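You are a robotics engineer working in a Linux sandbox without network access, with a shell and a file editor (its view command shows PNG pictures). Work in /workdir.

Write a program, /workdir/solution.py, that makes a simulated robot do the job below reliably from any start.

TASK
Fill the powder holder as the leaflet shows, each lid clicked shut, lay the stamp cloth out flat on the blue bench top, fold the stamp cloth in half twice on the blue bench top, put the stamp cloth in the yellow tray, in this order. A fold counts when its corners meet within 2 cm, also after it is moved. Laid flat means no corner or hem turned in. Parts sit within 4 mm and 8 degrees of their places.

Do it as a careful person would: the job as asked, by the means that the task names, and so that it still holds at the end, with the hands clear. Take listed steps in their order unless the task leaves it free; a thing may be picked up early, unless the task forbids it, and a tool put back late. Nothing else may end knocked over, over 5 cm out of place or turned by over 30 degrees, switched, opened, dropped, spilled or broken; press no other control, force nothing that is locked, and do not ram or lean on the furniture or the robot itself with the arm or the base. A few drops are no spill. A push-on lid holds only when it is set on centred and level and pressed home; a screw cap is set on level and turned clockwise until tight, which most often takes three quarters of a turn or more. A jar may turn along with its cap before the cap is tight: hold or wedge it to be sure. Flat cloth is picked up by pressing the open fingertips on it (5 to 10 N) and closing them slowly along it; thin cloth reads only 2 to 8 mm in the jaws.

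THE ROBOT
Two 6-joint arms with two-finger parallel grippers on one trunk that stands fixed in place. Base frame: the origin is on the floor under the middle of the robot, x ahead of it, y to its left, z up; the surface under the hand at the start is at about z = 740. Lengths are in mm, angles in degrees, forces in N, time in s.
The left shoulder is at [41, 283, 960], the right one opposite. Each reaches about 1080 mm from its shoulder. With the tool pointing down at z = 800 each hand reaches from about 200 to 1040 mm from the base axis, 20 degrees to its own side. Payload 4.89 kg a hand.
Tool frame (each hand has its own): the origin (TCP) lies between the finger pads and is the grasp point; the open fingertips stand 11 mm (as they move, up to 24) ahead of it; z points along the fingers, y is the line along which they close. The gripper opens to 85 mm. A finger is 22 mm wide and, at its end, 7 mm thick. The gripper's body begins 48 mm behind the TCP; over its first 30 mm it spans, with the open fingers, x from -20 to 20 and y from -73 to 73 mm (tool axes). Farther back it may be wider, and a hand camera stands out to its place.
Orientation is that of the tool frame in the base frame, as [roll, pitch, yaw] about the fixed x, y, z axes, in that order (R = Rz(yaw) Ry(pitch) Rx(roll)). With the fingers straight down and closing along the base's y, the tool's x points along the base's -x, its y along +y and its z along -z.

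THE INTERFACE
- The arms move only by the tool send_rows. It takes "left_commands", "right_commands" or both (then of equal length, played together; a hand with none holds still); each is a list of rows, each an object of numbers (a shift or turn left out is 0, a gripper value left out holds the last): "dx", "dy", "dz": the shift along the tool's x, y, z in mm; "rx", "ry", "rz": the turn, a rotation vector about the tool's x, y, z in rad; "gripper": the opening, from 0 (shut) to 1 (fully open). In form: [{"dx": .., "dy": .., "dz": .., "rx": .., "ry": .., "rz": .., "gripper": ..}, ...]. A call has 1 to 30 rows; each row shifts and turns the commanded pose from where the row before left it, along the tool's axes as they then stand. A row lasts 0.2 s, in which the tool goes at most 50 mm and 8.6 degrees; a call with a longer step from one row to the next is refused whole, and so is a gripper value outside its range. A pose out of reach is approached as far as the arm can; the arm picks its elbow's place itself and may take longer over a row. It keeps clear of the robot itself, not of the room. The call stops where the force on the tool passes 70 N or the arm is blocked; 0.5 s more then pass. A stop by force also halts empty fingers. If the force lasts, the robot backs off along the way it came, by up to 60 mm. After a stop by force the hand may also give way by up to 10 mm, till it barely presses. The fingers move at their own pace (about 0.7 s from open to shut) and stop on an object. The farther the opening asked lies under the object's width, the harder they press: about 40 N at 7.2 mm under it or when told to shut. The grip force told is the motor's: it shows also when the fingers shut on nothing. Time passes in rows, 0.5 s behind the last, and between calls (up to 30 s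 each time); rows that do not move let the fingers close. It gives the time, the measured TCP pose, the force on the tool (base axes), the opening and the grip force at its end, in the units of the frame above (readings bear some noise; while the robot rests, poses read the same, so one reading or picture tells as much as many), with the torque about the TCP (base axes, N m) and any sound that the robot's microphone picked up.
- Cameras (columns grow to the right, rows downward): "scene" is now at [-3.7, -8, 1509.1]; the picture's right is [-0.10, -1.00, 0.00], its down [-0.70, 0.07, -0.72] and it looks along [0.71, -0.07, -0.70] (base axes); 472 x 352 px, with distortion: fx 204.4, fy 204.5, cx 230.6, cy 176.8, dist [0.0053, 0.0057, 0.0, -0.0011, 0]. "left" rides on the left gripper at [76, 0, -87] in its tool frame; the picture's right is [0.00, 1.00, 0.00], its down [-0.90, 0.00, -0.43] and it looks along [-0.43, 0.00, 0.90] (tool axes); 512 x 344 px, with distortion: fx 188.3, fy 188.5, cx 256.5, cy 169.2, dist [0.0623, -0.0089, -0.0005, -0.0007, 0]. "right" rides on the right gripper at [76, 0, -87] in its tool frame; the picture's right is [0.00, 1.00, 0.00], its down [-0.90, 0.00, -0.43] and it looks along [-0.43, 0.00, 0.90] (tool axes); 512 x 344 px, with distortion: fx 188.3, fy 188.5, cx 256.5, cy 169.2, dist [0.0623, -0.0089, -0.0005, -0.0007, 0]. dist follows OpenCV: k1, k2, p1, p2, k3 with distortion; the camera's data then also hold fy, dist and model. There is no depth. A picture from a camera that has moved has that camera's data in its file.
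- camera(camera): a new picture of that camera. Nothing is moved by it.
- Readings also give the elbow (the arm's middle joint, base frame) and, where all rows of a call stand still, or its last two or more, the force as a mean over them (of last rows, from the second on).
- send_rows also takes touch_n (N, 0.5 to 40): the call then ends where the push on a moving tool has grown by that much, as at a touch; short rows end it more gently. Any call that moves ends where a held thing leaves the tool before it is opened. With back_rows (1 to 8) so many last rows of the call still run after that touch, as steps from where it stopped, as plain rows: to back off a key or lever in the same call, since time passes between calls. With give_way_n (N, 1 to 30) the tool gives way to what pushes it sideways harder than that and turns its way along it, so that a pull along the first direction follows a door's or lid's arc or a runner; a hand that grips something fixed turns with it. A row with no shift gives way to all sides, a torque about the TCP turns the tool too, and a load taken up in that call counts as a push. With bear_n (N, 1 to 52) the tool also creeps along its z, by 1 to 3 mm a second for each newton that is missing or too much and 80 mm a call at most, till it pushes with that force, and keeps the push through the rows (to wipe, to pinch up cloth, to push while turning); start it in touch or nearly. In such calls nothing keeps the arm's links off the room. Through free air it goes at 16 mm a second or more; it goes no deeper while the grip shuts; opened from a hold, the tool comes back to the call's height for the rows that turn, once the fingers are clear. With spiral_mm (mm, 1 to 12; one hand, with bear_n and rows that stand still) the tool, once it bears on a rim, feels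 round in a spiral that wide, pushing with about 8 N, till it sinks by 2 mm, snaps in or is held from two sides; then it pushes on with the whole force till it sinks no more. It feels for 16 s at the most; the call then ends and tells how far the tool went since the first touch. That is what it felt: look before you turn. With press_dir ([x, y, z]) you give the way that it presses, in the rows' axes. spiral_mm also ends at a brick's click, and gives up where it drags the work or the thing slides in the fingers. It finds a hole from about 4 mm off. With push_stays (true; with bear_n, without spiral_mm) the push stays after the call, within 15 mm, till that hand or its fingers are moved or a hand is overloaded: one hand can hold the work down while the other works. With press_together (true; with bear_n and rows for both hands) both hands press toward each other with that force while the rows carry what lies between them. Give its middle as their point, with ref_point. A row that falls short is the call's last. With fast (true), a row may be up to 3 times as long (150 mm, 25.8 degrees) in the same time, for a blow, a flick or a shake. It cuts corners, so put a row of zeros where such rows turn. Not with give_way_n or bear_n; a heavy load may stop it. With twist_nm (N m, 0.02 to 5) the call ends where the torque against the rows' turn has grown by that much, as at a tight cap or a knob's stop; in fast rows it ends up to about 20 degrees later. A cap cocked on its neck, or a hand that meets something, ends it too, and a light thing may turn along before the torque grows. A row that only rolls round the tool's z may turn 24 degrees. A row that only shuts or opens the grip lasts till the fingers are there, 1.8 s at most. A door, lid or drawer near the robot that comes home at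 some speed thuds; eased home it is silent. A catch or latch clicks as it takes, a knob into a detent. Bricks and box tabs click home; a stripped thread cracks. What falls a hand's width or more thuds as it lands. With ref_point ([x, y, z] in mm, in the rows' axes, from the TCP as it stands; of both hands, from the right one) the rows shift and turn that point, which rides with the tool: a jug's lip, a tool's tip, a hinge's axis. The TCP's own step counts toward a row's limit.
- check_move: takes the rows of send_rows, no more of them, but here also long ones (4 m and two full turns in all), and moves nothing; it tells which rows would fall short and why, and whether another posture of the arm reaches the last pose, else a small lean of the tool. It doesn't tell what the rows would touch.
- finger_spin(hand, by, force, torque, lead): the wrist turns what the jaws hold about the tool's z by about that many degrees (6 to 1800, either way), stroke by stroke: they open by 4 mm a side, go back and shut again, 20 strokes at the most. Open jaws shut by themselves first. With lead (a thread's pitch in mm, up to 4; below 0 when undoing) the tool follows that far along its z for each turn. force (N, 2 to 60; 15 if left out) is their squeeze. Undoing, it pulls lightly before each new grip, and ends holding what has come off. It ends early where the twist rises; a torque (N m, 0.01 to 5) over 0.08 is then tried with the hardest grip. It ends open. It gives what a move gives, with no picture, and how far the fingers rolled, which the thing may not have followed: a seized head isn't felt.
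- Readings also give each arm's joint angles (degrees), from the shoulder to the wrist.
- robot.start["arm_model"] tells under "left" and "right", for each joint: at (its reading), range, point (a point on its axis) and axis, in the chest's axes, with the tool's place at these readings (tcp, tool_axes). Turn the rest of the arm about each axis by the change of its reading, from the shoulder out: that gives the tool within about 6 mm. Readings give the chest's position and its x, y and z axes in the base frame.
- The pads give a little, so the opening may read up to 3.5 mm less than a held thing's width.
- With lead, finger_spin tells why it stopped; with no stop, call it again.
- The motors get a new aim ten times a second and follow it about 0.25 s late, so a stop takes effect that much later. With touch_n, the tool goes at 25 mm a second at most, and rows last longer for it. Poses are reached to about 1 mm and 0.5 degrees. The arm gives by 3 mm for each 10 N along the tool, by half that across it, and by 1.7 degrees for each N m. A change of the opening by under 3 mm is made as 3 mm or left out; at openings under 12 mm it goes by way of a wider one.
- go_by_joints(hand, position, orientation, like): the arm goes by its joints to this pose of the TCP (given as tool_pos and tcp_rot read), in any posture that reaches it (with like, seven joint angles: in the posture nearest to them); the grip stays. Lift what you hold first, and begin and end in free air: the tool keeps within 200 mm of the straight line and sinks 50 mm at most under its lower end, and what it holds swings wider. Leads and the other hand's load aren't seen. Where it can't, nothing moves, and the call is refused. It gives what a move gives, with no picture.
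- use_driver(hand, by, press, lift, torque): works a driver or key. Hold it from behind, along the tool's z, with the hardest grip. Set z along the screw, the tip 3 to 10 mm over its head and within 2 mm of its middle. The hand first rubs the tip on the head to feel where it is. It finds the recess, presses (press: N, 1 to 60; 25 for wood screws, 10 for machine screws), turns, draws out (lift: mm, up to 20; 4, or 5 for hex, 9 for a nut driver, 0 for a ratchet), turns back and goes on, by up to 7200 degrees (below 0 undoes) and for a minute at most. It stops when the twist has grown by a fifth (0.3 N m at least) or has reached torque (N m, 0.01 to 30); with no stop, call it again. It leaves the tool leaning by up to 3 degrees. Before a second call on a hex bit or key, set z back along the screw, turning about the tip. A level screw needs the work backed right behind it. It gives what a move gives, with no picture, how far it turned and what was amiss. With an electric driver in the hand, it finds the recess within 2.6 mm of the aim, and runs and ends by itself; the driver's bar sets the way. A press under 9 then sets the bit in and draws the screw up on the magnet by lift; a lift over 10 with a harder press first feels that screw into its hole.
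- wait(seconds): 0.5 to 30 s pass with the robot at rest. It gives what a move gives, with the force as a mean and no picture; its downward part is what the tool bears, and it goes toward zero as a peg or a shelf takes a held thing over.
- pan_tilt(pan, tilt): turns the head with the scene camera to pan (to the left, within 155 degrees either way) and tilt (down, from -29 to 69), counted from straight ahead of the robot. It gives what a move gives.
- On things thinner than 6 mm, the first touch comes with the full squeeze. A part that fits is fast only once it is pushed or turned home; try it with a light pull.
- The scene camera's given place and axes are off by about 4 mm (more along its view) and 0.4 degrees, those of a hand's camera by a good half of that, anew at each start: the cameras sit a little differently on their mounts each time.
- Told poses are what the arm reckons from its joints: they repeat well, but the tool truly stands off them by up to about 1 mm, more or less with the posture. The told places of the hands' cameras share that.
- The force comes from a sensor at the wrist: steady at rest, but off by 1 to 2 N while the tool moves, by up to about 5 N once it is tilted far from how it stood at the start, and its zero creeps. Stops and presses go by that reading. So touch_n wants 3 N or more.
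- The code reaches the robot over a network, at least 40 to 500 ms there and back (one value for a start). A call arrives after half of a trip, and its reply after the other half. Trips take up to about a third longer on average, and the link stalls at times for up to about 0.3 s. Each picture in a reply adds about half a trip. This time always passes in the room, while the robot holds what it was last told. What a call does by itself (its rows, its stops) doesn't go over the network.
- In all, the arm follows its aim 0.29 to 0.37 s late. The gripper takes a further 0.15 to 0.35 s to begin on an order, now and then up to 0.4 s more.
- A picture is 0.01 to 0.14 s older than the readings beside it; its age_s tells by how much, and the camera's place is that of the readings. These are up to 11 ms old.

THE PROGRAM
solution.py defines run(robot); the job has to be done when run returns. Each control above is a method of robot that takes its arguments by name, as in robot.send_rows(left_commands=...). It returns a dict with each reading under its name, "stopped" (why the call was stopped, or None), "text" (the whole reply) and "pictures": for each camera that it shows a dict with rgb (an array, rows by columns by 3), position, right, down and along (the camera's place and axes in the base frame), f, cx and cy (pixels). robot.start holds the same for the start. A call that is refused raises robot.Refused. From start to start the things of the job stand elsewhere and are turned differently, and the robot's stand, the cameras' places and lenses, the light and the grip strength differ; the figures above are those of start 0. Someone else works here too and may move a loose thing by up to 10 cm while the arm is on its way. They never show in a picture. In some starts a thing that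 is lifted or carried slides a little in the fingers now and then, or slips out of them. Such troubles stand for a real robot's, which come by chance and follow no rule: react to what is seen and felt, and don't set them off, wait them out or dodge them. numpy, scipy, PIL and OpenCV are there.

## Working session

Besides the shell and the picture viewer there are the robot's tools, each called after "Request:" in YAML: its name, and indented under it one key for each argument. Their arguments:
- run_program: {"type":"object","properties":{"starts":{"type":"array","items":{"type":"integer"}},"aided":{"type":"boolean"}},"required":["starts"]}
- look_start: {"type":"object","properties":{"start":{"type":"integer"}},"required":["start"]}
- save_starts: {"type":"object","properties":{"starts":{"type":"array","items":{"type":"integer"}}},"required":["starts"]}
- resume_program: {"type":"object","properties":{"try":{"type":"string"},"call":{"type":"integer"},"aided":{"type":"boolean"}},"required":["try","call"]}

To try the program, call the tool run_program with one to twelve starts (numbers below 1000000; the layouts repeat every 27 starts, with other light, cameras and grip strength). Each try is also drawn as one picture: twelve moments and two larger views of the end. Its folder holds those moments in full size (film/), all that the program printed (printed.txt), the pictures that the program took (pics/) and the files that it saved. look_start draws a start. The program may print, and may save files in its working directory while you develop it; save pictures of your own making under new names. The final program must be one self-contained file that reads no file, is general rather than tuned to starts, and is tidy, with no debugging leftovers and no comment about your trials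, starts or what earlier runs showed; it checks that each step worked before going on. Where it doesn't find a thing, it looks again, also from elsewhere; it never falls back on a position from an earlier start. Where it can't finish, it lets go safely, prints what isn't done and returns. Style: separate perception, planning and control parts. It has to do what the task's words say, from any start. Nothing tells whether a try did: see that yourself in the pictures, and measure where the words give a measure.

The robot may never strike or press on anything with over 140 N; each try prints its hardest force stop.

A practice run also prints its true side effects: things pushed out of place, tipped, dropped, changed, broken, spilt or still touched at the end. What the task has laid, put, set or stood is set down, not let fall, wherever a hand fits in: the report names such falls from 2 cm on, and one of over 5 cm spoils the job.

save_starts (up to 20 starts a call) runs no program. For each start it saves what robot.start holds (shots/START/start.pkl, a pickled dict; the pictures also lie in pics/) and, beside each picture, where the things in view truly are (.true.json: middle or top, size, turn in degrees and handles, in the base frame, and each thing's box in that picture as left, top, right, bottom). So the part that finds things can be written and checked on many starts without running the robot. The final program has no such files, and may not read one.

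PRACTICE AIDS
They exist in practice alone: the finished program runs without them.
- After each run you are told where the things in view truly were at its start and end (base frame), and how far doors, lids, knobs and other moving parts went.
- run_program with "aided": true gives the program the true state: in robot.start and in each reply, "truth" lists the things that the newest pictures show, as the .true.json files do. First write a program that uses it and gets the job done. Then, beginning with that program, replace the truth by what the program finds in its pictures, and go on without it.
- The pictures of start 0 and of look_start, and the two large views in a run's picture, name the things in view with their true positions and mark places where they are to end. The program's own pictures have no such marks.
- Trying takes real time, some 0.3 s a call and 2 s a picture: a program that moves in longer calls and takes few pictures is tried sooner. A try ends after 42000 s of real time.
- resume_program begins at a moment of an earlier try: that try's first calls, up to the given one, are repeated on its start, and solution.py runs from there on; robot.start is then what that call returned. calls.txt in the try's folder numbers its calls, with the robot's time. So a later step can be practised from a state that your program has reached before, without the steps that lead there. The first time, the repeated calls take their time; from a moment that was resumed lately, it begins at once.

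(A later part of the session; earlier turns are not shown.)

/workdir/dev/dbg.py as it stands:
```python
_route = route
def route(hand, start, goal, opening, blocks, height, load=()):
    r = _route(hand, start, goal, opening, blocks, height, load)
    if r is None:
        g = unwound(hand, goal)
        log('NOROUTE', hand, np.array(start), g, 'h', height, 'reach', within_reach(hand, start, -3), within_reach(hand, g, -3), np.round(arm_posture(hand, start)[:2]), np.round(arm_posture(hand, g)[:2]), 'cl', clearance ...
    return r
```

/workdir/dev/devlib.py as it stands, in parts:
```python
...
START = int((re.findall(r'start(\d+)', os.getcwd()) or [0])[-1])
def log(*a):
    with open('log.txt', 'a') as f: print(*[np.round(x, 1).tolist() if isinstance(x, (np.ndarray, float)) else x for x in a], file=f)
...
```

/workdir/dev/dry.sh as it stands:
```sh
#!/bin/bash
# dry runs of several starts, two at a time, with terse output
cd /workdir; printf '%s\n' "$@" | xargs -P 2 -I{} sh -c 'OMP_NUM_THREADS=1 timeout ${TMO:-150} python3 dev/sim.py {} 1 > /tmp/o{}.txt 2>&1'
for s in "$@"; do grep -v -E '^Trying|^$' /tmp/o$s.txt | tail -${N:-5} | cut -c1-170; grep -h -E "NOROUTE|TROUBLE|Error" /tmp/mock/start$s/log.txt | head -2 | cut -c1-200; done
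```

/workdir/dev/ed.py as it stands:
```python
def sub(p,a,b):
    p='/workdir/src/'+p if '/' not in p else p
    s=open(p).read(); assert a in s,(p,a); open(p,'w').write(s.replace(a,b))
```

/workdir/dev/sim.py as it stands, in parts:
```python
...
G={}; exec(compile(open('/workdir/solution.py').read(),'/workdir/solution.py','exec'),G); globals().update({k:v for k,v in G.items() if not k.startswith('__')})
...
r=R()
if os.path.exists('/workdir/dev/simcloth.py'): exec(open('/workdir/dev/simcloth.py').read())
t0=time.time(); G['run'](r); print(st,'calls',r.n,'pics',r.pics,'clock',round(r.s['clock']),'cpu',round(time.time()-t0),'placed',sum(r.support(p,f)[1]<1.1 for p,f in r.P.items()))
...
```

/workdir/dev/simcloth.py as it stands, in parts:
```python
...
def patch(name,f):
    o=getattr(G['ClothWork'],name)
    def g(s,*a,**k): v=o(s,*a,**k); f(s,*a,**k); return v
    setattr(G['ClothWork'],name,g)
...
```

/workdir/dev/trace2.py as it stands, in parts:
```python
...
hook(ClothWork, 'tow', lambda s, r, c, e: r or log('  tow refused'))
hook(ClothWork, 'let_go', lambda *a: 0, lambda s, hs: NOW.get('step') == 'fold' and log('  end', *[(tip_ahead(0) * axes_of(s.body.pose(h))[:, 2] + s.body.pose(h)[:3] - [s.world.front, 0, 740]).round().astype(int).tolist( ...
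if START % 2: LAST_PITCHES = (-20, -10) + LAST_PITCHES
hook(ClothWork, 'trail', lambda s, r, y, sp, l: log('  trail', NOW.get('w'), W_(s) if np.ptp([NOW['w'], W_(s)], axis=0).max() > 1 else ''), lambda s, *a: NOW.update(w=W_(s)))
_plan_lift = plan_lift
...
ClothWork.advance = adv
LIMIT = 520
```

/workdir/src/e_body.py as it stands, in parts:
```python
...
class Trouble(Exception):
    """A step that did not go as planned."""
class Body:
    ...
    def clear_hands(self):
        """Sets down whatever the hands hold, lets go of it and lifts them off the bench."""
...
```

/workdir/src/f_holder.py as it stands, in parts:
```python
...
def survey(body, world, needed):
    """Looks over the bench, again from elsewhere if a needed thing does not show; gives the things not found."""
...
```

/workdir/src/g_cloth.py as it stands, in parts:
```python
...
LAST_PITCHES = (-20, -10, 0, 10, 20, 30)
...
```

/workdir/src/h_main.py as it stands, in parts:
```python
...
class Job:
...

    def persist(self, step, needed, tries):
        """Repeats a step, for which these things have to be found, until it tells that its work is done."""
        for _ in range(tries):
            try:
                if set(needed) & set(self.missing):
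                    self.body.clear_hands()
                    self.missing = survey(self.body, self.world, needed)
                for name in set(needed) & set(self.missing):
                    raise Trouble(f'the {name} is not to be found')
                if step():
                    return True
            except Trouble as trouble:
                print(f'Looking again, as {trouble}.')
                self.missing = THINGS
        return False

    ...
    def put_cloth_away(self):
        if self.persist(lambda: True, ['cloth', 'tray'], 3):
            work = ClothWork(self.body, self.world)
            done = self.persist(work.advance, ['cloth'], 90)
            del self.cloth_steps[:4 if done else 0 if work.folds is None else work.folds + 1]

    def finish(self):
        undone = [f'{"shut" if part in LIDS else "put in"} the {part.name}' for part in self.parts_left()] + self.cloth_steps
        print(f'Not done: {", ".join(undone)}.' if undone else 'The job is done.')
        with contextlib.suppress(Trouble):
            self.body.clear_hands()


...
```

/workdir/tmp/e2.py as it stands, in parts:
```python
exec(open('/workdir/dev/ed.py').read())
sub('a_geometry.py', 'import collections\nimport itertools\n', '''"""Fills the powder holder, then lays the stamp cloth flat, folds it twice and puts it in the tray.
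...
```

```bash
cd /workdir && cat > tmp/e3.py <<'E'
exec(open('/workdir/dev/ed.py').read())
sub('h_main.py', '''    def persist(self, step, needed, tries):
        """Repeats a step, for which these things have to be found, until it tells that its work is done."""
        for _ in range(tries):
            try:
                if set(needed) & set(self.missing):
                    self.body.clear_hands()
                    self.missing = survey(self.body, self.world, needed)
                for name in set(needed) & set(self.missing):
                    raise Trouble(f'the {name} is not to be found')
                if step():
''', '''    def find(self, needed):
        """Makes sure that it is known where these things are."""
        if set(needed) & set(self.missing):
            self.body.clear_hands()
            self.missing = survey(self.body, self.world, needed)
        absent = [name for name in needed if name in self.missing]
        if absent:
            raise Trouble(f'the {absent[0]} is not to be found')

    def persist(self, step, needed, tries):
        """Repeats a step that needs these things until it tells that its work is done; tells whether it was."""
        for _ in range(tries):
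            try:
                self.find(needed)
                if step():
''')
sub('/workdir/dev/trace2.py', "if START % 2: LAST_PITCHES = (-20, -10) + LAST_PITCHES\n", "")
sub('/workdir/dev/trace2.py', "LIMIT = 520", "LIMIT = 600")
sub('/workdir/dev/trace2.py', "NOW.get('step') == 'fold' and log(", "NOW.get('step') in ('fold', 'stow') and log(")
E
python3 tmp/e3.py; cat dev/simcloth.py | head -70; bash dev/build.sh dev/trace.py dev/trace2.py dev/dbg.py
```

```text
def rect(x0,x1,y,w): return np.float32([[x0,y+w/2],[x0,y-w/2],[x1,y-w/2],[x1,y+w/2]])
def patch(name,f):
    o=getattr(G['ClothWork'],name)
    def g(s,*a,**k): v=o(s,*a,**k); f(s,*a,**k); return v
    setattr(G['ClothWork'],name,g)
def moved(s,c,p,g,t=0,sp=0): r.Q=np.float32(g+turned(r.Q-p,t))
patch('shove',moved); patch('tow',lambda s,c,e:moved(s,c,e.mean(0),np.array([F-20,np.clip(e[:,1].mean(),s.line-50,s.line+50)]),wrap(-90-bearing(e[1]-e[0]))))
def trailed(s,y,sp,l):
    s.lays=getattr(s,'lays',0)+1; r.layers=1
    if len(y)==1: s.lays=0; r.Q=np.float32([[F+290,s.line],[F+100,s.line+100],[F+20,s.line+10],[F+120,s.line-110]]); return
    r.Q=np.float32([[F+30,s.line+150],[F+12,s.line-130],[F+252,s.line-140],[F+255,s.line+60],[F+200,s.line+100]]) if s.lays==1 else rect(F+8,F+(290 if s.lays==2 else 306),s.line,241)
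patch('trail',trailed)
def folded(s,c,k):
    lo,hi=r.Q.min(0),r.Q.max(0); r.Q=rect((lo[0]+hi[0])/2,hi[0],(lo[1]+hi[1])/2,hi[1]-lo[1]); r.layers*=2; r.nf=getattr(r,'nf',0)+1
    if r.nf==int(os.environ.get('BAD',0)): r.Q[:2,0]-=16; s.lays=1
patch('fold',folded)
patch('stow',lambda s,c,k:setattr(r,'Q',np.float32(r.Q-r.Q.mean(0)+r.Y.centre)) or (os.environ.get('BAD')=='3' and not getattr(r,'bad',0) and (setattr(r,'bad',1),setattr(r,'Q',np.float32((r.Q-r.Y.centre)*1.1+r.Y.centre)))))
_grip=R.grip
def grip(s,h,w,p,M):
    if w<1 and s.s[h+'_width']>12 and len(r.P)==sum(f[2]>742 for f in r.P.values()) and s.H.gap(p+M[:,2]*21)>0 and Heap(s.Q,0).gap(p+M[:,2]*21)<30 and p[2]<790: s.s[h+'_width']=1.2*s.layers; return
    _grip(s,h,w,p,M)
R.grip=grip
if os.environ.get('SKIP'):  # begin with the holder filled and parked
    def run_(robot):
        body,world=G['Body'](robot),G['World']()
        r.H=Block((F+390,-120),758,HOLDER_HALF,-90); r.P={p:at_height(r.H.at(HOLES[p.hole]),p.seat) for p in PARTS}; world.placed=list(G['PARTS']); world.holder=G['Block']((F+390,-120),758,HOLDER_HALF,-90)
        body.mount=dict(r.mount); G['survey'](body,world); G['persist'](body,world,G['ClothWork'](body,world).advance,['cloth'],30)
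    G['_run']=run_
```

```bash
cd /workdir && python3 - <<'E'
p='/workdir/dev/simcloth.py'; s=open(p).read()
s=s.replace("patch('stow',lambda s,c,k:","patch('stow',lambda s,c:").replace("s.line,241)","s.line,244)").replace("(290 if s.lays==2 else 306)","(290 if s.lays==2 else 305)")
s=s.replace("body,world=G['Body'](robot),G['World']()","job=G['Job'](robot); body,world=job.body,job.world")
s=s.replace("G['survey'](body,world); G['persist'](body,world,G['ClothWork'](body,world).advance,['cloth'],30)","job.put_cloth_away(); job.finish()")
open(p,'w').write(s)
E
(SKIP=1 TMO=200 N=3 timeout 280 dev/dry.sh 1 2 3 4 6 7 9 17; SKIP=1 BAD=3 TMO=100 N=3 timeout 110 dev/dry.sh 5 11;  TMO=170 N=3 timeout 180 dev/dry.sh 12 22) 2>&1; tail -22 /tmp/mock/start7/log.txt | cut -c1-120
```

```text
The job is done.
1 calls 93 pics 18 clock 225 cpu 15 placed 10
The job is done.
2 calls 93 pics 18 clock 225 cpu 16 placed 10
The job is done.
3 calls 93 pics 18 clock 225 cpu 15 placed 10
The job is done.
4 calls 93 pics 18 clock 226 cpu 14 placed 10
The job is done.
6 calls 93 pics 18 clock 226 cpu 16 placed 10
The job is done.
7 calls 93 pics 18 clock 223 cpu 15 placed 10
The job is done.
9 calls 93 pics 18 clock 225 cpu 15 placed 10
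The job is done.
17 calls 93 pics 18 clock 222 cpu 15 placed 10
The job is done.
5 calls 240 pics 35 clock 566 cpu 29 placed 10
The job is done.
11 calls 240 pics 35 clock 569 cpu 30 placed 10
The job is done.
12 calls 267 pics 61 clock 568 cpu 53 placed 10
The job is done.
22 calls 265 pics 61 clock 563 cpu 48 placed 10
  take 65 [1.2, 1.2] [0, 0]
  trail [1.2, 1.2] 
L04 p11 t118 0.989 [296,242,295,242] g2 | 
FOLD
L05 p12 t130 0.990 [296,242,296,242] g2 | 
  take 65 [1.2, 1.2] [0, 0]
  end [262, 113, 10, 0, 1.2] [262, -93, 10, 0, 1.2]
L06 p13 t149 0.492 [242,147,242,147] g2 | 
FOLD
  shove [-229.0, -121.0] 90
L07 p14 t162 0.493 [243,147,243,147] g2 | 
  take 65 [2.4, 2.4] [0, 0]
  end [196, 66, 10, -20, 2.4] [196, -35, 10, -20, 2.4]
L08 p15 t179 0.246 [147,121,147,121] g2 | 
STOW
  shove [-182.0, -74.0] 90
L09 p17 t196 0.243 [147,120,147,121] g2 | 
  take 65 [4.8] [0]
  end [112, -403, 14, 20, 4.8]
L10 p18 t223 0.231 [143,117,143,117] g2 | 
DONE
END real 15.3
```

Request:
run_program:
  starts: [617,618,619,620,621,622,624,625,626,627,628,629]
  aided: true

```text
start 617: the program ran to its end; ended at 1197 s after 560 calls; force stops 0; side effects: none; picture: runs/019_start617/film.png
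truly, at the start (base frame, mm): powder holder middle [975.0, -129.0, 749.0], turned -63.0 degrees; champagne powder jar middle [887.0, 130.0, 757.0], turned 68.0 degrees; white powder jar middle [761.0, 356.0, 757.0], turned -19.0 degrees; teal powder jar middle [782.0, 82.0, 757.0], turned -136.0 degrees; ruby powder jar middle [755.0, 479.0, 757.0], turned 40.0 degrees; anti static dabber middle [726.0, 187.0, 776.0], turned 9.0 degrees; powder brush middle [877.0, 223.0, 776.0], turned 72.0 degrees; gold jar lid middle [873.0, 318.0, 746.0], turned 2.0 degrees; white jar lid middle [692.0, 274.0, 746.0], turned 52.0 degrees; teal jar lid middle [673.0, 104.0, 746.0], turned -99.0 degrees; red jar lid middle [800.0, 169.0, 746.0], turned -47.0 degrees; stamp cloth middle [748.0, -110.0, 756.0], its own corners [[760.0, -41.0, 743.0], [822.0, -78.0, 741.0], [801.0, -237.0, 752.0], [634.0, -133.0, 741.0]], 34% lying open; blue bench top top [869.0, -75.0, 740.0], turned -90.0 degrees; cloth tray top [908.0, -429.0, 744.0], turned -87.0 degrees; yellow tray middle [908.0, -429.0, 751.0], turned -87.0 degrees
truly, at the end (base frame, mm): powder holder middle [1004.0, -141.0, 749.0], turned -104.0 degrees; champagne powder jar middle [1042.0, -17.0, 762.0], turned 60.0 degrees; white powder jar middle [1029.0, -73.0, 762.0], turned -42.0 degrees; teal powder jar middle [1015.0, -130.0, 762.0], turned -152.0 degrees; ruby powder jar middle [1001.0, -186.0, 762.0], turned -5.0 degrees; anti static dabber middle [989.0, -234.0, 781.0], turned -14.0 degrees; powder brush middle [978.0, -275.0, 781.0], turned 57.0 degrees; gold jar lid middle [1042.0, -17.0, 778.0], turned -13.0 degrees; white jar lid middle [1029.0, -73.0, 778.0], turned 29.0 degrees; teal jar lid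 middle [1015.0, -130.0, 778.0], turned -114.0 degrees; red jar lid middle [1001.0, -186.0, 778.0], turned -71.0 degrees; stamp cloth middle [903.0, -429.0, 749.0], its own corners [[828.0, -384.0, 746.0], [830.0, -373.0, 749.0], [830.0, -375.0, 758.0], [827.0, -385.0, 745.0]], 26% lying open; blue bench top top [869.0, -75.0, 740.0], turned -90.0 degrees; cloth tray top [908.0, -429.0, 744.0], turned -87.0 degrees; yellow tray middle [908.0, -429.0, 751.0], turned -87.0 degrees
Not done: lay the cloth flat, fold it, fold it again, put it in the tray.

start 618: the program ran to its end; ended at 1011 s after 480 calls; force stops 0; side effects: none; picture: runs/019_start618/film.png
truly, at the start (base frame, mm): powder holder middle [982.0, -45.0, 749.0], turned 50.0 degrees; champagne powder jar middle [671.0, 511.0, 757.0], turned 92.0 degrees; white powder jar middle [693.0, 292.0, 757.0], turned 8.0 degrees; teal powder jar middle [691.0, 107.0, 757.0], turned -88.0 degrees; ruby powder jar middle [805.0, 191.0, 757.0], turned 178.0 degrees; anti static dabber middle [785.0, 374.0, 776.0], turned 150.0 degrees; powder brush middle [686.0, 172.0, 776.0], turned -138.0 degrees; gold jar lid middle [793.0, 105.0, 746.0], turned -49.0 degrees; white jar lid middle [700.0, 406.0, 746.0], turned 156.0 degrees; teal jar lid middle [795.0, 527.0, 746.0], turned 46.0 degrees; red jar lid middle [887.0, 284.0, 746.0], turned -111.0 degrees; stamp cloth middle [748.0, -60.0, 756.0], its own corners [[760.0, 9.0, 743.0], [822.0, -28.0, 741.0], [801.0, -187.0, 752.0], [634.0, -83.0, 741.0]], 34% lying open; blue bench top top [869.0, -25.0, 740.0], turned -90.0 degrees; cloth tray top [861.0, -357.0, 744.0], turned -78.0 degrees; powder leaflet middle [1039.0, 370.0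, 873.0], turned -90.0 degrees
truly, at the end (base frame, mm): powder holder middle [1020.0, -75.0, 749.0], turned 81.0 degrees; white powder jar middle [1003.0, -145.0, 762.0], turned -7.0 degrees; teal powder jar middle [1012.0, -88.0, 762.0], turned -87.0 degrees; ruby powder jar middle [1021.0, -31.0, 762.0], turned 177.0 degrees; anti static dabber middle [1029.0, 18.0, 781.0], turned 135.0 degrees; powder brush middle [1036.0, 61.0, 781.0], turned -130.0 degrees; gold jar lid middle [994.0, -202.0, 778.0], turned -57.0 degrees; white jar lid middle [1003.0, -145.0, 778.0], turned 126.0 degrees; teal jar lid middle [1012.0, -88.0, 778.0], turned 12.0 degrees; red jar lid middle [1021.0, -31.0, 778.0], turned -118.0 degrees; stamp cloth middle [703.0, 42.0, 738.0], its own corners [[561.0, -43.0, 716.0], [569.0, 156.0, 714.0], [851.0, 158.0, 741.0], [844.0, -82.0, 754.0]], 86% lying open; blue bench top top [869.0, -25.0, 740.0], turned -90.0 degrees; cloth tray top [862.0, -357.0, 744.0], turned -78.0 degrees; yellow tray middle [862.0, -357.0, 751.0], turned -78.0 degrees; powder leaflet middle [1039.0, 370.0, 873.0], turned -90.0 degrees
Not done: lay the cloth flat, fold it, fold it again, put it in the tray.

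start 619: the program ran to its end; ended at 692 s after 307 calls; force stops 0; side effects: none; picture: runs/019_start619/film.png
truly, at the start (base frame, mm): powder holder middle [775.0, 97.0, 749.0], turned -1.0 degrees; champagne powder jar middle [844.0, 472.0, 757.0], turned 156.0 degrees; white powder jar middle [724.0, 408.0, 757.0], turned 5.0 degrees; teal powder jar middle [754.0, 215.0, 757.0], turned 6.0 degrees; ruby powder jar middle [754.0, 522.0, 757.0], turned -87.0 degrees; anti static dabber middle [1010.0, 14.0, 776.0], turned 83.0 degrees; powder brush middle [938.0, -33.0, 776.0], turned -147.0 degrees; gold jar lid middle [656.0, 327.0, 746.0], turned -62.0 degrees; white jar lid middle [859.0, 392.0, 746.0], turned 47.0 degrees; teal jar lid middle [758.0, 304.0, 746.0], turned 108.0 degrees; red jar lid middle [886.0, 196.0, 746.0], turned 44.0 degrees; stamp cloth middle [748.0, -60.0, 756.0], its own corners [[760.0, 9.0, 743.0], [822.0, -28.0, 741.0], [801.0, -187.0, 752.0], [634.0, -83.0, 741.0]], 34% lying open; blue bench top top [869.0, -25.0, 740.0], turned -90.0 degrees; cloth tray top [807.0, -367.0, 744.0], turned -89.0 degrees; yellow tray middle [807.0, -367.0, 751.0], turned -89.0 degrees
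truly, at the end (base frame, mm): powder holder middle [782.0, 421.0, 749.0], turned -57.0 degrees; white powder jar middle [750.0, 484.0, 762.0], turned -76.0 degrees; teal powder jar middle [781.0, 435.0, 762.0], turned -59.0 degrees; ruby powder jar middle [813.0, 386.0, 762.0], turned -174.0 degrees; anti static dabber middle [839.0, 345.0, 781.0], turned 27.0 degrees; powder brush middle [862.0, 310.0, 781.0], turned 165.0 degrees; gold jar lid middle [718.0, 532.0, 778.0], turned -141.0 degrees; white jar lid middle [750.0, 484.0, 778.0], turned -32.0 degrees; teal jar lid middle [781.0, 435.0, 778.0], turned 36.0 degrees; red jar lid middle [813.0, 386.0, 778.0], turned -20.0 degrees; stamp cloth middle [801.0, -369.0, 750.0], its own corners [[729.0, -321.0, 745.0], [736.0, -315.0, 754.0], [737.0, -305.0, 745.0], [727.0, -324.0, 748.0]], 26% lying open; blue bench top top [869.0, -25.0, 740.0], turned -90.0 degrees; cloth tray top [807.0, -367.0, 744.0], turned -89.0 degrees; yellow tray middle [807.0, -367.0, 751.0], turned -89.0 degrees
The job is done.

start 620: the program ran to its end; ended at 1071 s after 501 calls; force stops 0; side effects: none; picture: runs/019_start620/film.png
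truly, at the start (base frame, mm): powder holder middle [986.0, -57.0, 749.0], turned 136.0 degrees; champagne powder jar middle [925.0, 138.0, 757.0], turned -15.0 degrees; white powder jar middle [746.0, 112.0, 757.0], turned 152.0 degrees; teal powder jar middle [784.0, 344.0, 757.0], turned -12.0 degrees; ruby powder jar middle [738.0, 188.0, 757.0], turned -66.0 degrees; anti static dabber middle [905.0, 504.0, 776.0], turned 97.0 degrees; powder brush middle [690.0, 448.0, 776.0], turned 81.0 degrees; gold jar lid middle [654.0, 307.0, 746.0], turned -43.0 degrees; white jar lid middle [662.0, 150.0, 746.0], turned 158.0 degrees; teal jar lid middle [730.0, 524.0, 746.0], turned 152.0 degrees; red jar lid middle [823.0, 422.0, 746.0], turned -171.0 degrees; stamp cloth middle [748.0, -10.0, 756.0], its own corners [[760.0, 59.0, 743.0], [822.0, 22.0, 741.0], [801.0, -137.0, 752.0], [634.0, -33.0, 741.0]], 34% lying open; blue bench top top [869.0, 25.0, 740.0], turned -90.0 degrees; cloth tray top [744.0, -343.0, 744.0], turned -81.0 degrees; yellow tray middle [744.0, -343.0, 751.0], turned -81.0 degrees; powder leaflet middle [1038.0, 414.0, 873.0], turned -88.0 degrees
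truly, at the end (base frame, mm): powder holder middle [1017.0, -59.0, 749.0], turned 80.0 degrees; champagne powder jar middle [988.0, -185.0, 762.0], turned -30.0 degrees; white powder jar middle [999.0, -127.0, 762.0], turned 136.0 degrees; teal powder jar middle [1008.0, -71.0, 762.0], turned -44.0 degrees; ruby powder jar middle [1019.0, -14.0, 762.0], turned -81.0 degrees; anti static dabber middle [1027.0, 35.0, 781.0], turned 66.0 degrees; powder brush middle [1034.0, 77.0, 781.0], turned 48.0 degrees; gold jar lid middle [988.0, -185.0, 778.0], turned -74.0 degrees; white jar lid middle [999.0, -127.0, 778.0], turned 135.0 degrees; teal jar lid middle [1008.0, -71.0, 778.0], turned 114.0 degrees; red jar lid middle [1019.0, -14.0, 778.0], turned 158.0 degrees; stamp cloth middle [761.0, 29.0, 743.0], its own corners [[857.0, -136.0, 741.0], [617.0, -85.0, 750.0], [685.0, 195.0, 741.0], [811.0, 132.0, 764.0]], 83% lying open; blue bench top top [869.0, 25.0, 740.0], turned -90.0 degrees; cloth tray top [744.0, -343.0, 744.0], turned -81.0 degrees; yellow tray middle [744.0, -343.0, 751.0], turned -81.0 degrees; powder leaflet middle [1038.0, 414.0, 873.0], turned -88.0 degrees
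Looking again, as the fingers missed.
Not done: lay the cloth flat, fold it, fold it again, put it in the tray.

start 621: the program ran to its end; ended at 1126 s after 471 calls; force stops 0; side effects: none; picture: runs/019_start621/film.png
truly, at the start (base frame, mm): powder holder middle [955.0, -74.0, 749.0], turned -79.0 degrees; champagne powder jar middle [674.0, 254.0, 757.0], turned 85.0 degrees; white powder jar middle [888.0, 189.0, 757.0], turned -171.0 degrees; teal powder jar middle [818.0, 186.0, 757.0], turned -174.0 degrees; ruby powder jar middle [852.0, 288.0, 757.0], turned -60.0 degrees; anti static dabber middle [742.0, 183.0, 776.0], turned -162.0 degrees; powder brush middle [639.0, 392.0, 776.0], turned 37.0 degrees; gold jar lid middle [897.0, 397.0, 746.0], turned -177.0 degrees; white jar lid middle [772.0, 82.0, 746.0], turned 94.0 degrees; teal jar lid middle [707.0, 441.0, 746.0], turned -73.0 degrees; red jar lid middle [770.0, 259.0, 746.0], turned 154.0 degrees; stamp cloth middle [747.0, -94.0, 753.0], its own corners [[764.0, -11.0, 741.0], [824.0, -54.0, 741.0], [821.0, -214.0, 741.0], [594.0, -141.0, 741.0]], 45% lying open; blue bench top top [869.0, -75.0, 740.0], turned -90.0 degrees; cloth tray top [895.0, -431.0, 744.0], turned -95.0 degrees
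truly, at the end (base frame, mm): powder holder middle [1008.0, -109.0, 749.0], turned -96.0 degrees; champagne powder jar middle [1029.0, 19.0, 762.0], turned 69.0 degrees; white powder jar middle [1023.0, -39.0, 762.0], turned 176.0 degrees; teal powder jar middle [1017.0, -97.0, 762.0], turned 165.0 degrees; ruby powder jar middle [1011.0, -154.0, 762.0], turned -90.0 degrees; anti static dabber middle [1006.0, -203.0, 781.0], turned 168.0 degrees; powder brush middle [1001.0, -245.0, 781.0], turned -17.0 degrees; gold jar lid middle [1029.0, 19.0, 778.0], turned 161.0 degrees; white jar lid middle [1023.0, -39.0, 778.0], turned 88.0 degrees; teal jar lid middle [1017.0, -97.0, 778.0], turned -95.0 degrees; red jar lid middle [1011.0, -154.0, 778.0], turned 125.0 degrees; stamp cloth middle [792.0, 28.0, 753.0], its own corners [[764.0, 1.0, 747.0], [830.0, 125.0, 767.0], [829.0, -82.0, 749.0], [729.0, -3.0, 741.0]], 34% lying open; blue bench top top [869.0, -75.0, 740.0], turned -90.0 degrees; cloth tray top [895.0, -431.0, 744.0], turned -95.0 degrees; powder leaflet middle [1039.0, 320.0, 873.0], turned -90.0 degrees; yellow tray middle [895.0, -431.0, 751.0], turned -95.0 degrees
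Looking again, as the fingers missed.
Not done: lay the cloth flat, fold it, fold it again, put it in the tray.

start 622: the program ran to its end; ended at 985 s after 483 calls; force stops 0; side effects: none; picture: runs/019_start622/film.png
truly, at the start (base frame, mm): powder holder middle [940.0, -97.0, 749.0], turned -86.0 degrees; champagne powder jar middle [805.0, 61.0, 757.0], turned -83.0 degrees; white powder jar middle [741.0, 266.0, 757.0], turned 2.0 degrees; teal powder jar middle [637.0, -1.0, 757.0], turned -8.0 degrees; ruby powder jar middle [654.0, 269.0, 757.0], turned 154.0 degrees; anti static dabber middle [897.0, 417.0, 776.0], turned 131.0 degrees; powder brush middle [730.0, 103.0, 776.0], turned 90.0 degrees; gold jar lid middle [879.0, 214.0, 746.0], turned 72.0 degrees; white jar lid middle [833.0, 303.0, 746.0], turned -144.0 degrees; teal jar lid middle [627.0, 414.0, 746.0], turned -121.0 degrees; red jar lid middle [705.0, 383.0, 746.0], turned 11.0 degrees; stamp cloth middle [742.0, -139.0, 752.0], its own corners [[759.0, -54.0, 741.0], [819.0, -97.0, 741.0], [806.0, -270.0, 741.0], [609.0, -161.0, 741.0]], 46% lying open; blue bench top top [869.0, -75.0, 740.0], turned -90.0 degrees; cloth tray top [787.0, -451.0, 744.0], turned -113.0 degrees
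truly, at the end (base frame, mm): powder holder middle [992.0, -136.0, 749.0], turned -94.0 degrees; champagne powder jar middle [1008.0, -8.0, 762.0], turned -83.0 degrees; white powder jar middle [1004.0, -66.0, 762.0], turned -22.0 degrees; teal powder jar middle [1000.0, -124.0, 762.0], turned -8.0 degrees; ruby powder jar middle [996.0, -183.0, 762.0], turned 124.0 degrees; anti static dabber middle [992.0, -232.0, 781.0], turned 93.0 degrees; powder brush middle [989.0, -273.0, 781.0], turned 60.0 degrees; gold jar lid middle [1008.0, -8.0, 778.0], turned 65.0 degrees; white jar lid middle [1004.0, -66.0, 778.0], turned -167.0 degrees; teal jar lid middle [1000.0, -124.0, 778.0], turned -167.0 degrees; red jar lid middle [996.0, -183.0, 778.0], turned -28.0 degrees; stamp cloth middle [841.0, -3.0, 753.0], its own corners [[824.0, 165.0, 743.0], [877.0, 88.0, 767.0], [833.0, -112.0, 741.0], [788.0, -68.0, 741.0]], 26% lying open; blue bench top top [869.0, -75.0, 740.0], turned -90.0 degrees; cloth tray top [787.0, -451.0, 744.0], turned -113.0 degrees; powder leaflet middle [1040.0, 318.0, 873.0], turned -87.0 degrees; yellow tray middle [787.0, -451.0, 751.0], turned -113.0 degrees
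Not done: lay the cloth flat, fold it, fold it again, put it in the tray.

start 624: the program ran to its end; ended at 1037 s after 460 calls; force stops 0; side effects: none; picture: runs/019_start624/film.png
truly, at the start (base frame, mm): powder holder middle [988.0, -119.0, 749.0], turned -109.0 degrees; champagne powder jar middle [879.0, 239.0, 757.0], turned 128.0 degrees; white powder jar middle [758.0, 338.0, 757.0], turned -137.0 degrees; teal powder jar middle [647.0, 134.0, 757.0], turned 59.0 degrees; ruby powder jar middle [745.0, 462.0, 757.0], turned 150.0 degrees; anti static dabber middle [818.0, 246.0, 776.0], turned -10.0 degrees; powder brush middle [890.0, 327.0, 776.0], turned -151.0 degrees; gold jar lid middle [666.0, 384.0, 746.0], turned -114.0 degrees; white jar lid middle [777.0, 105.0, 746.0], turned 163.0 degrees; teal jar lid middle [674.0, 243.0, 746.0], turned 117.0 degrees; red jar lid middle [746.0, 202.0, 746.0], turned -180.0 degrees; stamp cloth middle [724.0, -159.0, 755.0], its own corners [[732.0, -82.0, 742.0], [814.0, -104.0, 741.0], [791.0, -271.0, 746.0], [588.0, -231.0, 756.0]], 38% lying open; blue bench top top [869.0, -75.0, 740.0], turned -90.0 degrees; cloth tray top [786.0, -443.0, 744.0], turned -94.0 degrees; powder leaflet middle [1036.0, 312.0, 873.0], turned -89.0 degrees; yellow tray middle [786.0, -443.0, 751.0], turned -94.0 degrees
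truly, at the end (base frame, mm): powder holder middle [1021.0, -115.0, 749.0], turned -102.0 degrees; champagne powder jar middle [1056.0, 10.0, 762.0], turned 105.0 degrees; white powder jar middle [1044.0, -47.0, 762.0], turned -168.0 degrees; teal powder jar middle [1031.0, -104.0, 762.0], turned 35.0 degrees; ruby powder jar middle [1019.0, -160.0, 762.0], turned 97.0 degrees; anti static dabber middle [1008.0, -208.0, 781.0], turned -49.0 degrees; powder brush middle [999.0, -250.0, 781.0], turned 164.0 degrees; gold jar lid middle [1056.0, 10.0, 778.0], turned -152.0 degrees; white jar lid middle [1044.0, -47.0, 778.0], turned 147.0 degrees; teal jar lid middle [1031.0, -104.0, 778.0], turned 87.0 degrees; red jar lid middle [1019.0, -160.0, 778.0], turned 149.0 degrees; stamp cloth middle [859.0, 11.0, 750.0], its own corners [[763.0, 42.0, 741.0], [839.0, -151.0, 752.0], [918.0, 89.0, 750.0], [843.0, 161.0, 771.0]], 47% lying open; blue bench top top [869.0, -75.0, 740.0], turned -90.0 degrees; cloth tray top [786.0, -443.0, 744.0], turned -94.0 degrees; powder leaflet middle [1036.0, 312.0, 873.0], turned -89.0 degrees; yellow tray middle [786.0, -443.0, 751.0], turned -94.0 degrees
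Not done: lay the cloth flat, fold it, fold it again, put it in the tray.

start 625: the program ran to its end; ended at 1134 s after 500 calls; force stops 0; side effects: none; picture: runs/019_start625/film.png
truly, at the start (base frame, mm): powder holder middle [1027.0, -204.0, 749.0], turned -122.0 degrees; champagne powder jar middle [904.0, 37.0, 757.0], turned -37.0 degrees; white powder jar middle [772.0, 130.0, 757.0], turned 51.0 degrees; teal powder jar middle [870.0, 205.0, 757.0], turned -130.0 degrees; ruby powder jar middle [799.0, 218.0, 757.0], turned 4.0 degrees; anti static dabber middle [714.0, 22.0, 776.0], turned 94.0 degrees; powder brush middle [889.0, 280.0, 776.0], turned -179.0 degrees; gold jar lid middle [790.0, -65.0, 746.0], turned 84.0 degrees; white jar lid middle [801.0, 28.0, 746.0], turned 34.0 degrees; teal jar lid middle [817.0, 363.0, 746.0], turned -122.0 degrees; red jar lid middle [716.0, 229.0, 746.0], turned -52.0 degrees; stamp cloth middle [782.0, -192.0, 755.0], its own corners [[784.0, -119.0, 741.0], [859.0, -151.0, 741.0], [867.0, -294.0, 753.0], [663.0, -228.0, 777.0]], 35% lying open; blue bench top top [919.0, -175.0, 740.0], turned -90.0 degrees; cloth tray top [900.0, -529.0, 744.0], turned -90.0 degrees
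truly, at the end (base frame, mm): powder holder middle [821.0, 294.0, 749.0], turned -34.0 degrees; champagne powder jar middle [718.0, 373.0, 762.0], turned 48.0 degrees; white powder jar middle [766.0, 339.0, 762.0], turned 88.0 degrees; teal powder jar middle [813.0, 307.0, 762.0], turned -99.0 degrees; ruby powder jar middle [863.0, 275.0, 762.0], turned 29.0 degrees; anti static dabber middle [903.0, 247.0, 781.0], turned 118.0 degrees; powder brush middle [937.0, 223.0, 781.0], turned -169.0 degrees; gold jar lid middle [718.0, 373.0, 778.0], turned 139.0 degrees; white jar lid middle [766.0, 339.0, 778.0], turned 82.0 degrees; teal jar lid middle [813.0, 307.0, 778.0], turned -104.0 degrees; red jar lid middle [863.0, 275.0, 778.0], turned -27.0 degrees; stamp cloth middle [819.0, -9.0, 745.0], its own corners [[882.0, 57.0, 745.0], [870.0, 38.0, 746.0], [876.0, 57.0, 759.0], [881.0, 61.0, 741.0]], 27% lying open; blue bench top top [919.0, -175.0, 740.0], turned -90.0 degrees; cloth tray top [900.0, -529.0, 744.0], turned -90.0 degrees; powder leaflet middle [1094.0, 216.0, 873.0], turned -91.0 degrees
Looking again, as the champagne jar is not where it was.
Looking again, as the hands are in each other's way.
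Looking again, as the hands are in each other's way.
Not done: lay the cloth flat, fold it, fold it again, put it in the tray.

start 626: the program ran to its end; ended at 1024 s after 441 calls; force stops 0; side effects: none; picture: runs/019_start626/film.png
truly, at the start (base frame, mm): powder holder middle [972.0, -106.0, 749.0], turned 85.0 degrees; champagne powder jar middle [748.0, 27.0, 757.0], turned -71.0 degrees; white powder jar middle [801.0, 133.0, 757.0], turned -67.0 degrees; teal powder jar middle [889.0, 196.0, 757.0], turned -16.0 degrees; ruby powder jar middle [735.0, 321.0, 757.0], turned 67.0 degrees; anti static dabber middle [810.0, 215.0, 776.0], turned 60.0 degrees; powder brush middle [835.0, 313.0, 776.0], turned -100.0 degrees; gold jar lid middle [653.0, 302.0, 746.0], turned 110.0 degrees; white jar lid middle [716.0, 217.0, 746.0], turned 39.0 degrees; teal jar lid middle [666.0, 435.0, 746.0], turned 78.0 degrees; red jar lid middle [876.0, 62.0, 746.0], turned 15.0 degrees; stamp cloth middle [748.0, -110.0, 756.0], its own corners [[760.0, -41.0, 743.0], [822.0, -78.0, 741.0], [801.0, -237.0, 752.0], [634.0, -133.0, 741.0]], 34% lying open; blue bench top top [869.0, -75.0, 740.0], turned -90.0 degrees; cloth tray top [843.0, -450.0, 744.0], turned -79.0 degrees; powder leaflet middle [1039.0, 320.0, 873.0], turned -90.0 degrees; yellow tray middle [843.0, -450.0, 751.0], turned -79.0 degrees
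truly, at the end (base frame, mm): powder holder middle [1028.0, -112.0, 749.0], turned 70.0 degrees; champagne powder jar middle [978.0, -230.0, 762.0], turned -86.0 degrees; white powder jar middle [998.0, -176.0, 762.0], turned -81.0 degrees; teal powder jar middle [1018.0, -121.0, 762.0], turned -31.0 degrees; ruby powder jar middle [1038.0, -67.0, 762.0], turned 45.0 degrees; anti static dabber middle [1055.0, -21.0, 781.0], turned 45.0 degrees; powder brush middle [1070.0, 19.0, 781.0], turned -111.0 degrees; gold jar lid middle [978.0, -230.0, 778.0], turned 79.0 degrees; white jar lid middle [998.0, -176.0, 778.0], turned 21.0 degrees; teal jar lid middle [1018.0, -121.0, 778.0], turned 41.0 degrees; red jar lid middle [1038.0, -67.0, 778.0], turned 1.0 degrees; stamp cloth middle [799.0, -18.0, 747.0], its own corners [[857.0, 136.0, 741.0], [703.0, -12.0, 741.0], [845.0, -175.0, 741.0], [689.0, -41.0, 741.0]], 43% lying open; blue bench top top [869.0, -75.0, 740.0], turned -90.0 degrees; cloth tray top [843.0, -450.0, 744.0], turned -79.0 degrees; powder leaflet middle [1039.0, 320.0, 873.0], turned -90.0 degrees; yellow tray middle [843.0, -450.0, 751.0], turned -79.0 degrees
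Not done: lay the cloth flat, fold it, fold it again, put it in the tray.

start 627: the program ran to its end; ended at 1052 s after 462 calls; force stops 0; side effects: none; picture: runs/019_start627/film.png
truly, at the start (base frame, mm): powder holder middle [974.0, -190.0, 749.0], turned -89.0 degrees; champagne powder jar middle [878.0, 164.0, 757.0], turned -16.0 degrees; white powder jar middle [751.0, -45.0, 757.0], turned 5.0 degrees; teal powder jar middle [1055.0, -98.0, 757.0], turned -94.0 degrees; ruby powder jar middle [738.0, 349.0, 757.0], turned -57.0 degrees; anti static dabber middle [706.0, 99.0, 776.0], turned -170.0 degrees; powder brush middle [822.0, 43.0, 776.0], turned 48.0 degrees; gold jar lid middle [851.0, -67.0, 746.0], turned 97.0 degrees; white jar lid middle [848.0, 255.0, 746.0], turned 45.0 degrees; teal jar lid middle [699.0, 161.0, 746.0], turned 180.0 degrees; red jar lid middle [872.0, 341.0, 746.0], turned -154.0 degrees; stamp cloth middle [795.0, -267.0, 755.0], its own corners [[800.0, -186.0, 743.0], [870.0, -228.0, 741.0], [846.0, -378.0, 741.0], [680.0, -355.0, 741.0]], 36% lying open; blue bench top top [919.0, -175.0, 740.0], turned -90.0 degrees; cloth tray top [891.0, -510.0, 744.0], turned -82.0 degrees
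truly, at the end (base frame, mm): powder holder middle [1037.0, -213.0, 749.0], turned -106.0 degrees; champagne powder jar middle [1079.0, -91.0, 762.0], turned -48.0 degrees; white powder jar middle [1064.0, -147.0, 762.0], turned -12.0 degrees; teal powder jar middle [1048.0, -202.0, 762.0], turned -103.0 degrees; ruby powder jar middle [1032.0, -259.0, 762.0], turned -111.0 degrees; anti static dabber middle [1017.0, -306.0, 781.0], turned 145.0 degrees; powder brush middle [1005.0, -346.0, 781.0], turned 10.0 degrees; gold jar lid middle [1079.0, -91.0, 778.0], turned 88.0 degrees; white jar lid middle [1064.0, -147.0, 778.0], turned 8.0 degrees; teal jar lid middle [1048.0, -202.0, 778.0], turned 148.0 degrees; red jar lid middle [1032.0, -259.0, 778.0], turned 152.0 degrees; stamp cloth middle [851.0, 11.0, 745.0], its own corners [[740.0, -132.0, 741.0], [888.0, -111.0, 744.0], [878.0, 129.0, 746.0], [777.0, 154.0, 741.0]], 66% lying open; blue bench top top [919.0, -175.0, 740.0], turned -90.0 degrees; cloth tray top [891.0, -510.0, 744.0], turned -82.0 degrees; powder leaflet middle [1089.0, 220.0, 873.0], turned -90.0 degrees; yellow tray middle [891.0, -510.0, 751.0], turned -82.0 degrees
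Not done: lay the cloth flat, fold it, fold it again, put it in the tray.

start 628: the program ran to its end; ended at 1092 s after 469 calls; force stops 0; side effects: none; picture: runs/019_start628/film.png
truly, at the start (base frame, mm): powder holder middle [1004.0, -147.0, 749.0], turned 109.0 degrees; champagne powder jar middle [705.0, 266.0, 757.0], turned 57.0 degrees; white powder jar middle [738.0, 495.0, 757.0], turned -27.0 degrees; teal powder jar middle [808.0, 317.0, 757.0], turned -121.0 degrees; ruby powder jar middle [904.0, 140.0, 757.0], turned 94.0 degrees; anti static dabber middle [635.0, 240.0, 776.0], turned -154.0 degrees; powder brush middle [884.0, 56.0, 776.0], turned 131.0 degrees; gold jar lid middle [746.0, 170.0, 746.0], turned 152.0 degrees; white jar lid middle [811.0, 37.0, 746.0], turned 73.0 degrees; teal jar lid middle [715.0, 343.0, 746.0], turned -12.0 degrees; red jar lid middle [737.0, 63.0, 746.0], turned 164.0 degrees; stamp cloth middle [739.0, -85.0, 756.0], its own corners [[748.0, -15.0, 741.0], [808.0, -52.0, 741.0], [799.0, -203.0, 758.0], [632.0, -130.0, 741.0]], 35% lying open; blue bench top top [869.0, -75.0, 740.0], turned -90.0 degrees; cloth tray top [759.0, -415.0, 744.0], turned -82.0 degrees; yellow tray middle [759.0, -415.0, 751.0], turned -82.0 degrees
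truly, at the end (base frame, mm): powder holder middle [1033.0, -109.0, 749.0], turned 70.0 degrees; champagne powder jar middle [982.0, -229.0, 762.0], turned 26.0 degrees; white powder jar middle [1003.0, -173.0, 762.0], turned -74.0 degrees; teal powder jar middle [1023.0, -120.0, 762.0], turned -150.0 degrees; ruby powder jar middle [1043.0, -64.0, 762.0], turned 77.0 degrees; anti static dabber middle [1058.0, -19.0, 781.0], turned -179.0 degrees; powder brush middle [1074.0, 21.0, 781.0], turned 130.0 degrees; gold jar lid middle [982.0, -229.0, 778.0], turned 128.0 degrees; white jar lid middle [1003.0, -173.0, 778.0], turned 59.0 degrees; teal jar lid middle [1023.0, -120.0, 778.0], turned -41.0 degrees; red jar lid middle [1043.0, -64.0, 778.0], turned 150.0 degrees; stamp cloth middle [828.0, 15.0, 743.0], its own corners [[867.0, 134.0, 741.0], [883.0, -88.0, 744.0], [888.0, -106.0, 758.0], [883.0, 135.0, 759.0]], 46% lying open; blue bench top top [869.0, -75.0, 740.0], turned -90.0 degrees; cloth tray top [759.0, -415.0, 744.0], turned -82.0 degrees; powder leaflet middle [1039.0, 320.0, 873.0], turned -90.0 degrees; yellow tray middle [759.0, -415.0, 751.0], turned -82.0 degrees
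Looking again, as the fingers missed.
Looking again, as the hands are in each other's way.
Not done: lay the cloth flat, fold it, fold it again, put it in the tray.

start 629: the program ran to its end; ended at 687 s after 343 calls; force stops 0; side effects: none; picture: runs/019_start629/film.png
truly, at the start (base frame, mm): powder holder middle [970.0, -98.0, 749.0], turned -76.0 degrees; champagne powder jar middle [852.0, 65.0, 757.0], turned -7.0 degrees; white powder jar middle [880.0, 365.0, 757.0], turned -24.0 degrees; teal powder jar middle [807.0, 415.0, 757.0], turned 24.0 degrees; ruby powder jar middle [882.0, 197.0, 757.0], turned 45.0 degrees; anti static dabber middle [815.0, 306.0, 776.0], turned -5.0 degrees; powder brush middle [672.0, 116.0, 776.0], turned 96.0 degrees; gold jar lid middle [758.0, 41.0, 746.0], turned 44.0 degrees; white jar lid middle [643.0, 436.0, 746.0], turned -102.0 degrees; teal jar lid middle [780.0, 244.0, 746.0], turned -105.0 degrees; red jar lid middle [752.0, 155.0, 746.0], turned -26.0 degrees; stamp cloth middle [737.0, -120.0, 758.0], its own corners [[743.0, -47.0, 741.0], [810.0, -88.0, 741.0], [792.0, -234.0, 755.0], [613.0, -163.0, 765.0]], 30% lying open; blue bench top top [869.0, -75.0, 740.0], turned -90.0 degrees; cloth tray top [891.0, -410.0, 744.0], turned -101.0 degrees; yellow tray middle [891.0, -410.0, 751.0], turned -101.0 degrees; powder leaflet middle [1039.0, 320.0, 873.0], turned -90.0 degrees
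truly, at the end (base frame, mm): powder holder middle [1015.0, -69.0, 749.0], turned -100.0 degrees; champagne powder jar middle [1045.0, 58.0, 762.0], turned -4.0 degrees; white powder jar middle [1034.0, 0.0, 762.0], turned -47.0 degrees; teal powder jar middle [1026.0, -57.0, 762.0], turned -7.0 degrees; ruby powder jar middle [1015.0, -113.0, 762.0], turned 35.0 degrees; anti static dabber middle [1006.0, -163.0, 781.0], turned -34.0 degrees; powder brush middle [998.0, -205.0, 781.0], turned 73.0 degrees; gold jar lid middle [1045.0, 58.0, 778.0], turned 53.0 degrees; white jar lid middle [1034.0, 0.0, 778.0], turned -144.0 degrees; teal jar lid middle [1026.0, -57.0, 778.0], turned -150.0 degrees; red jar lid middle [1015.0, -113.0, 778.0], turned -41.0 degrees; stamp cloth middle [884.0, -406.0, 750.0], its own corners [[835.0, -340.0, 768.0], [832.0, -362.0, 745.0], [834.0, -336.0, 761.0], [835.0, -339.0, 763.0]], 25% lying open; blue bench top top [869.0, -75.0, 740.0], turned -90.0 degrees; cloth tray top [891.0, -410.0, 744.0], turned -101.0 degrees; yellow tray middle [891.0, -410.0, 751.0], turned -101.0 degrees
The job is done.
```

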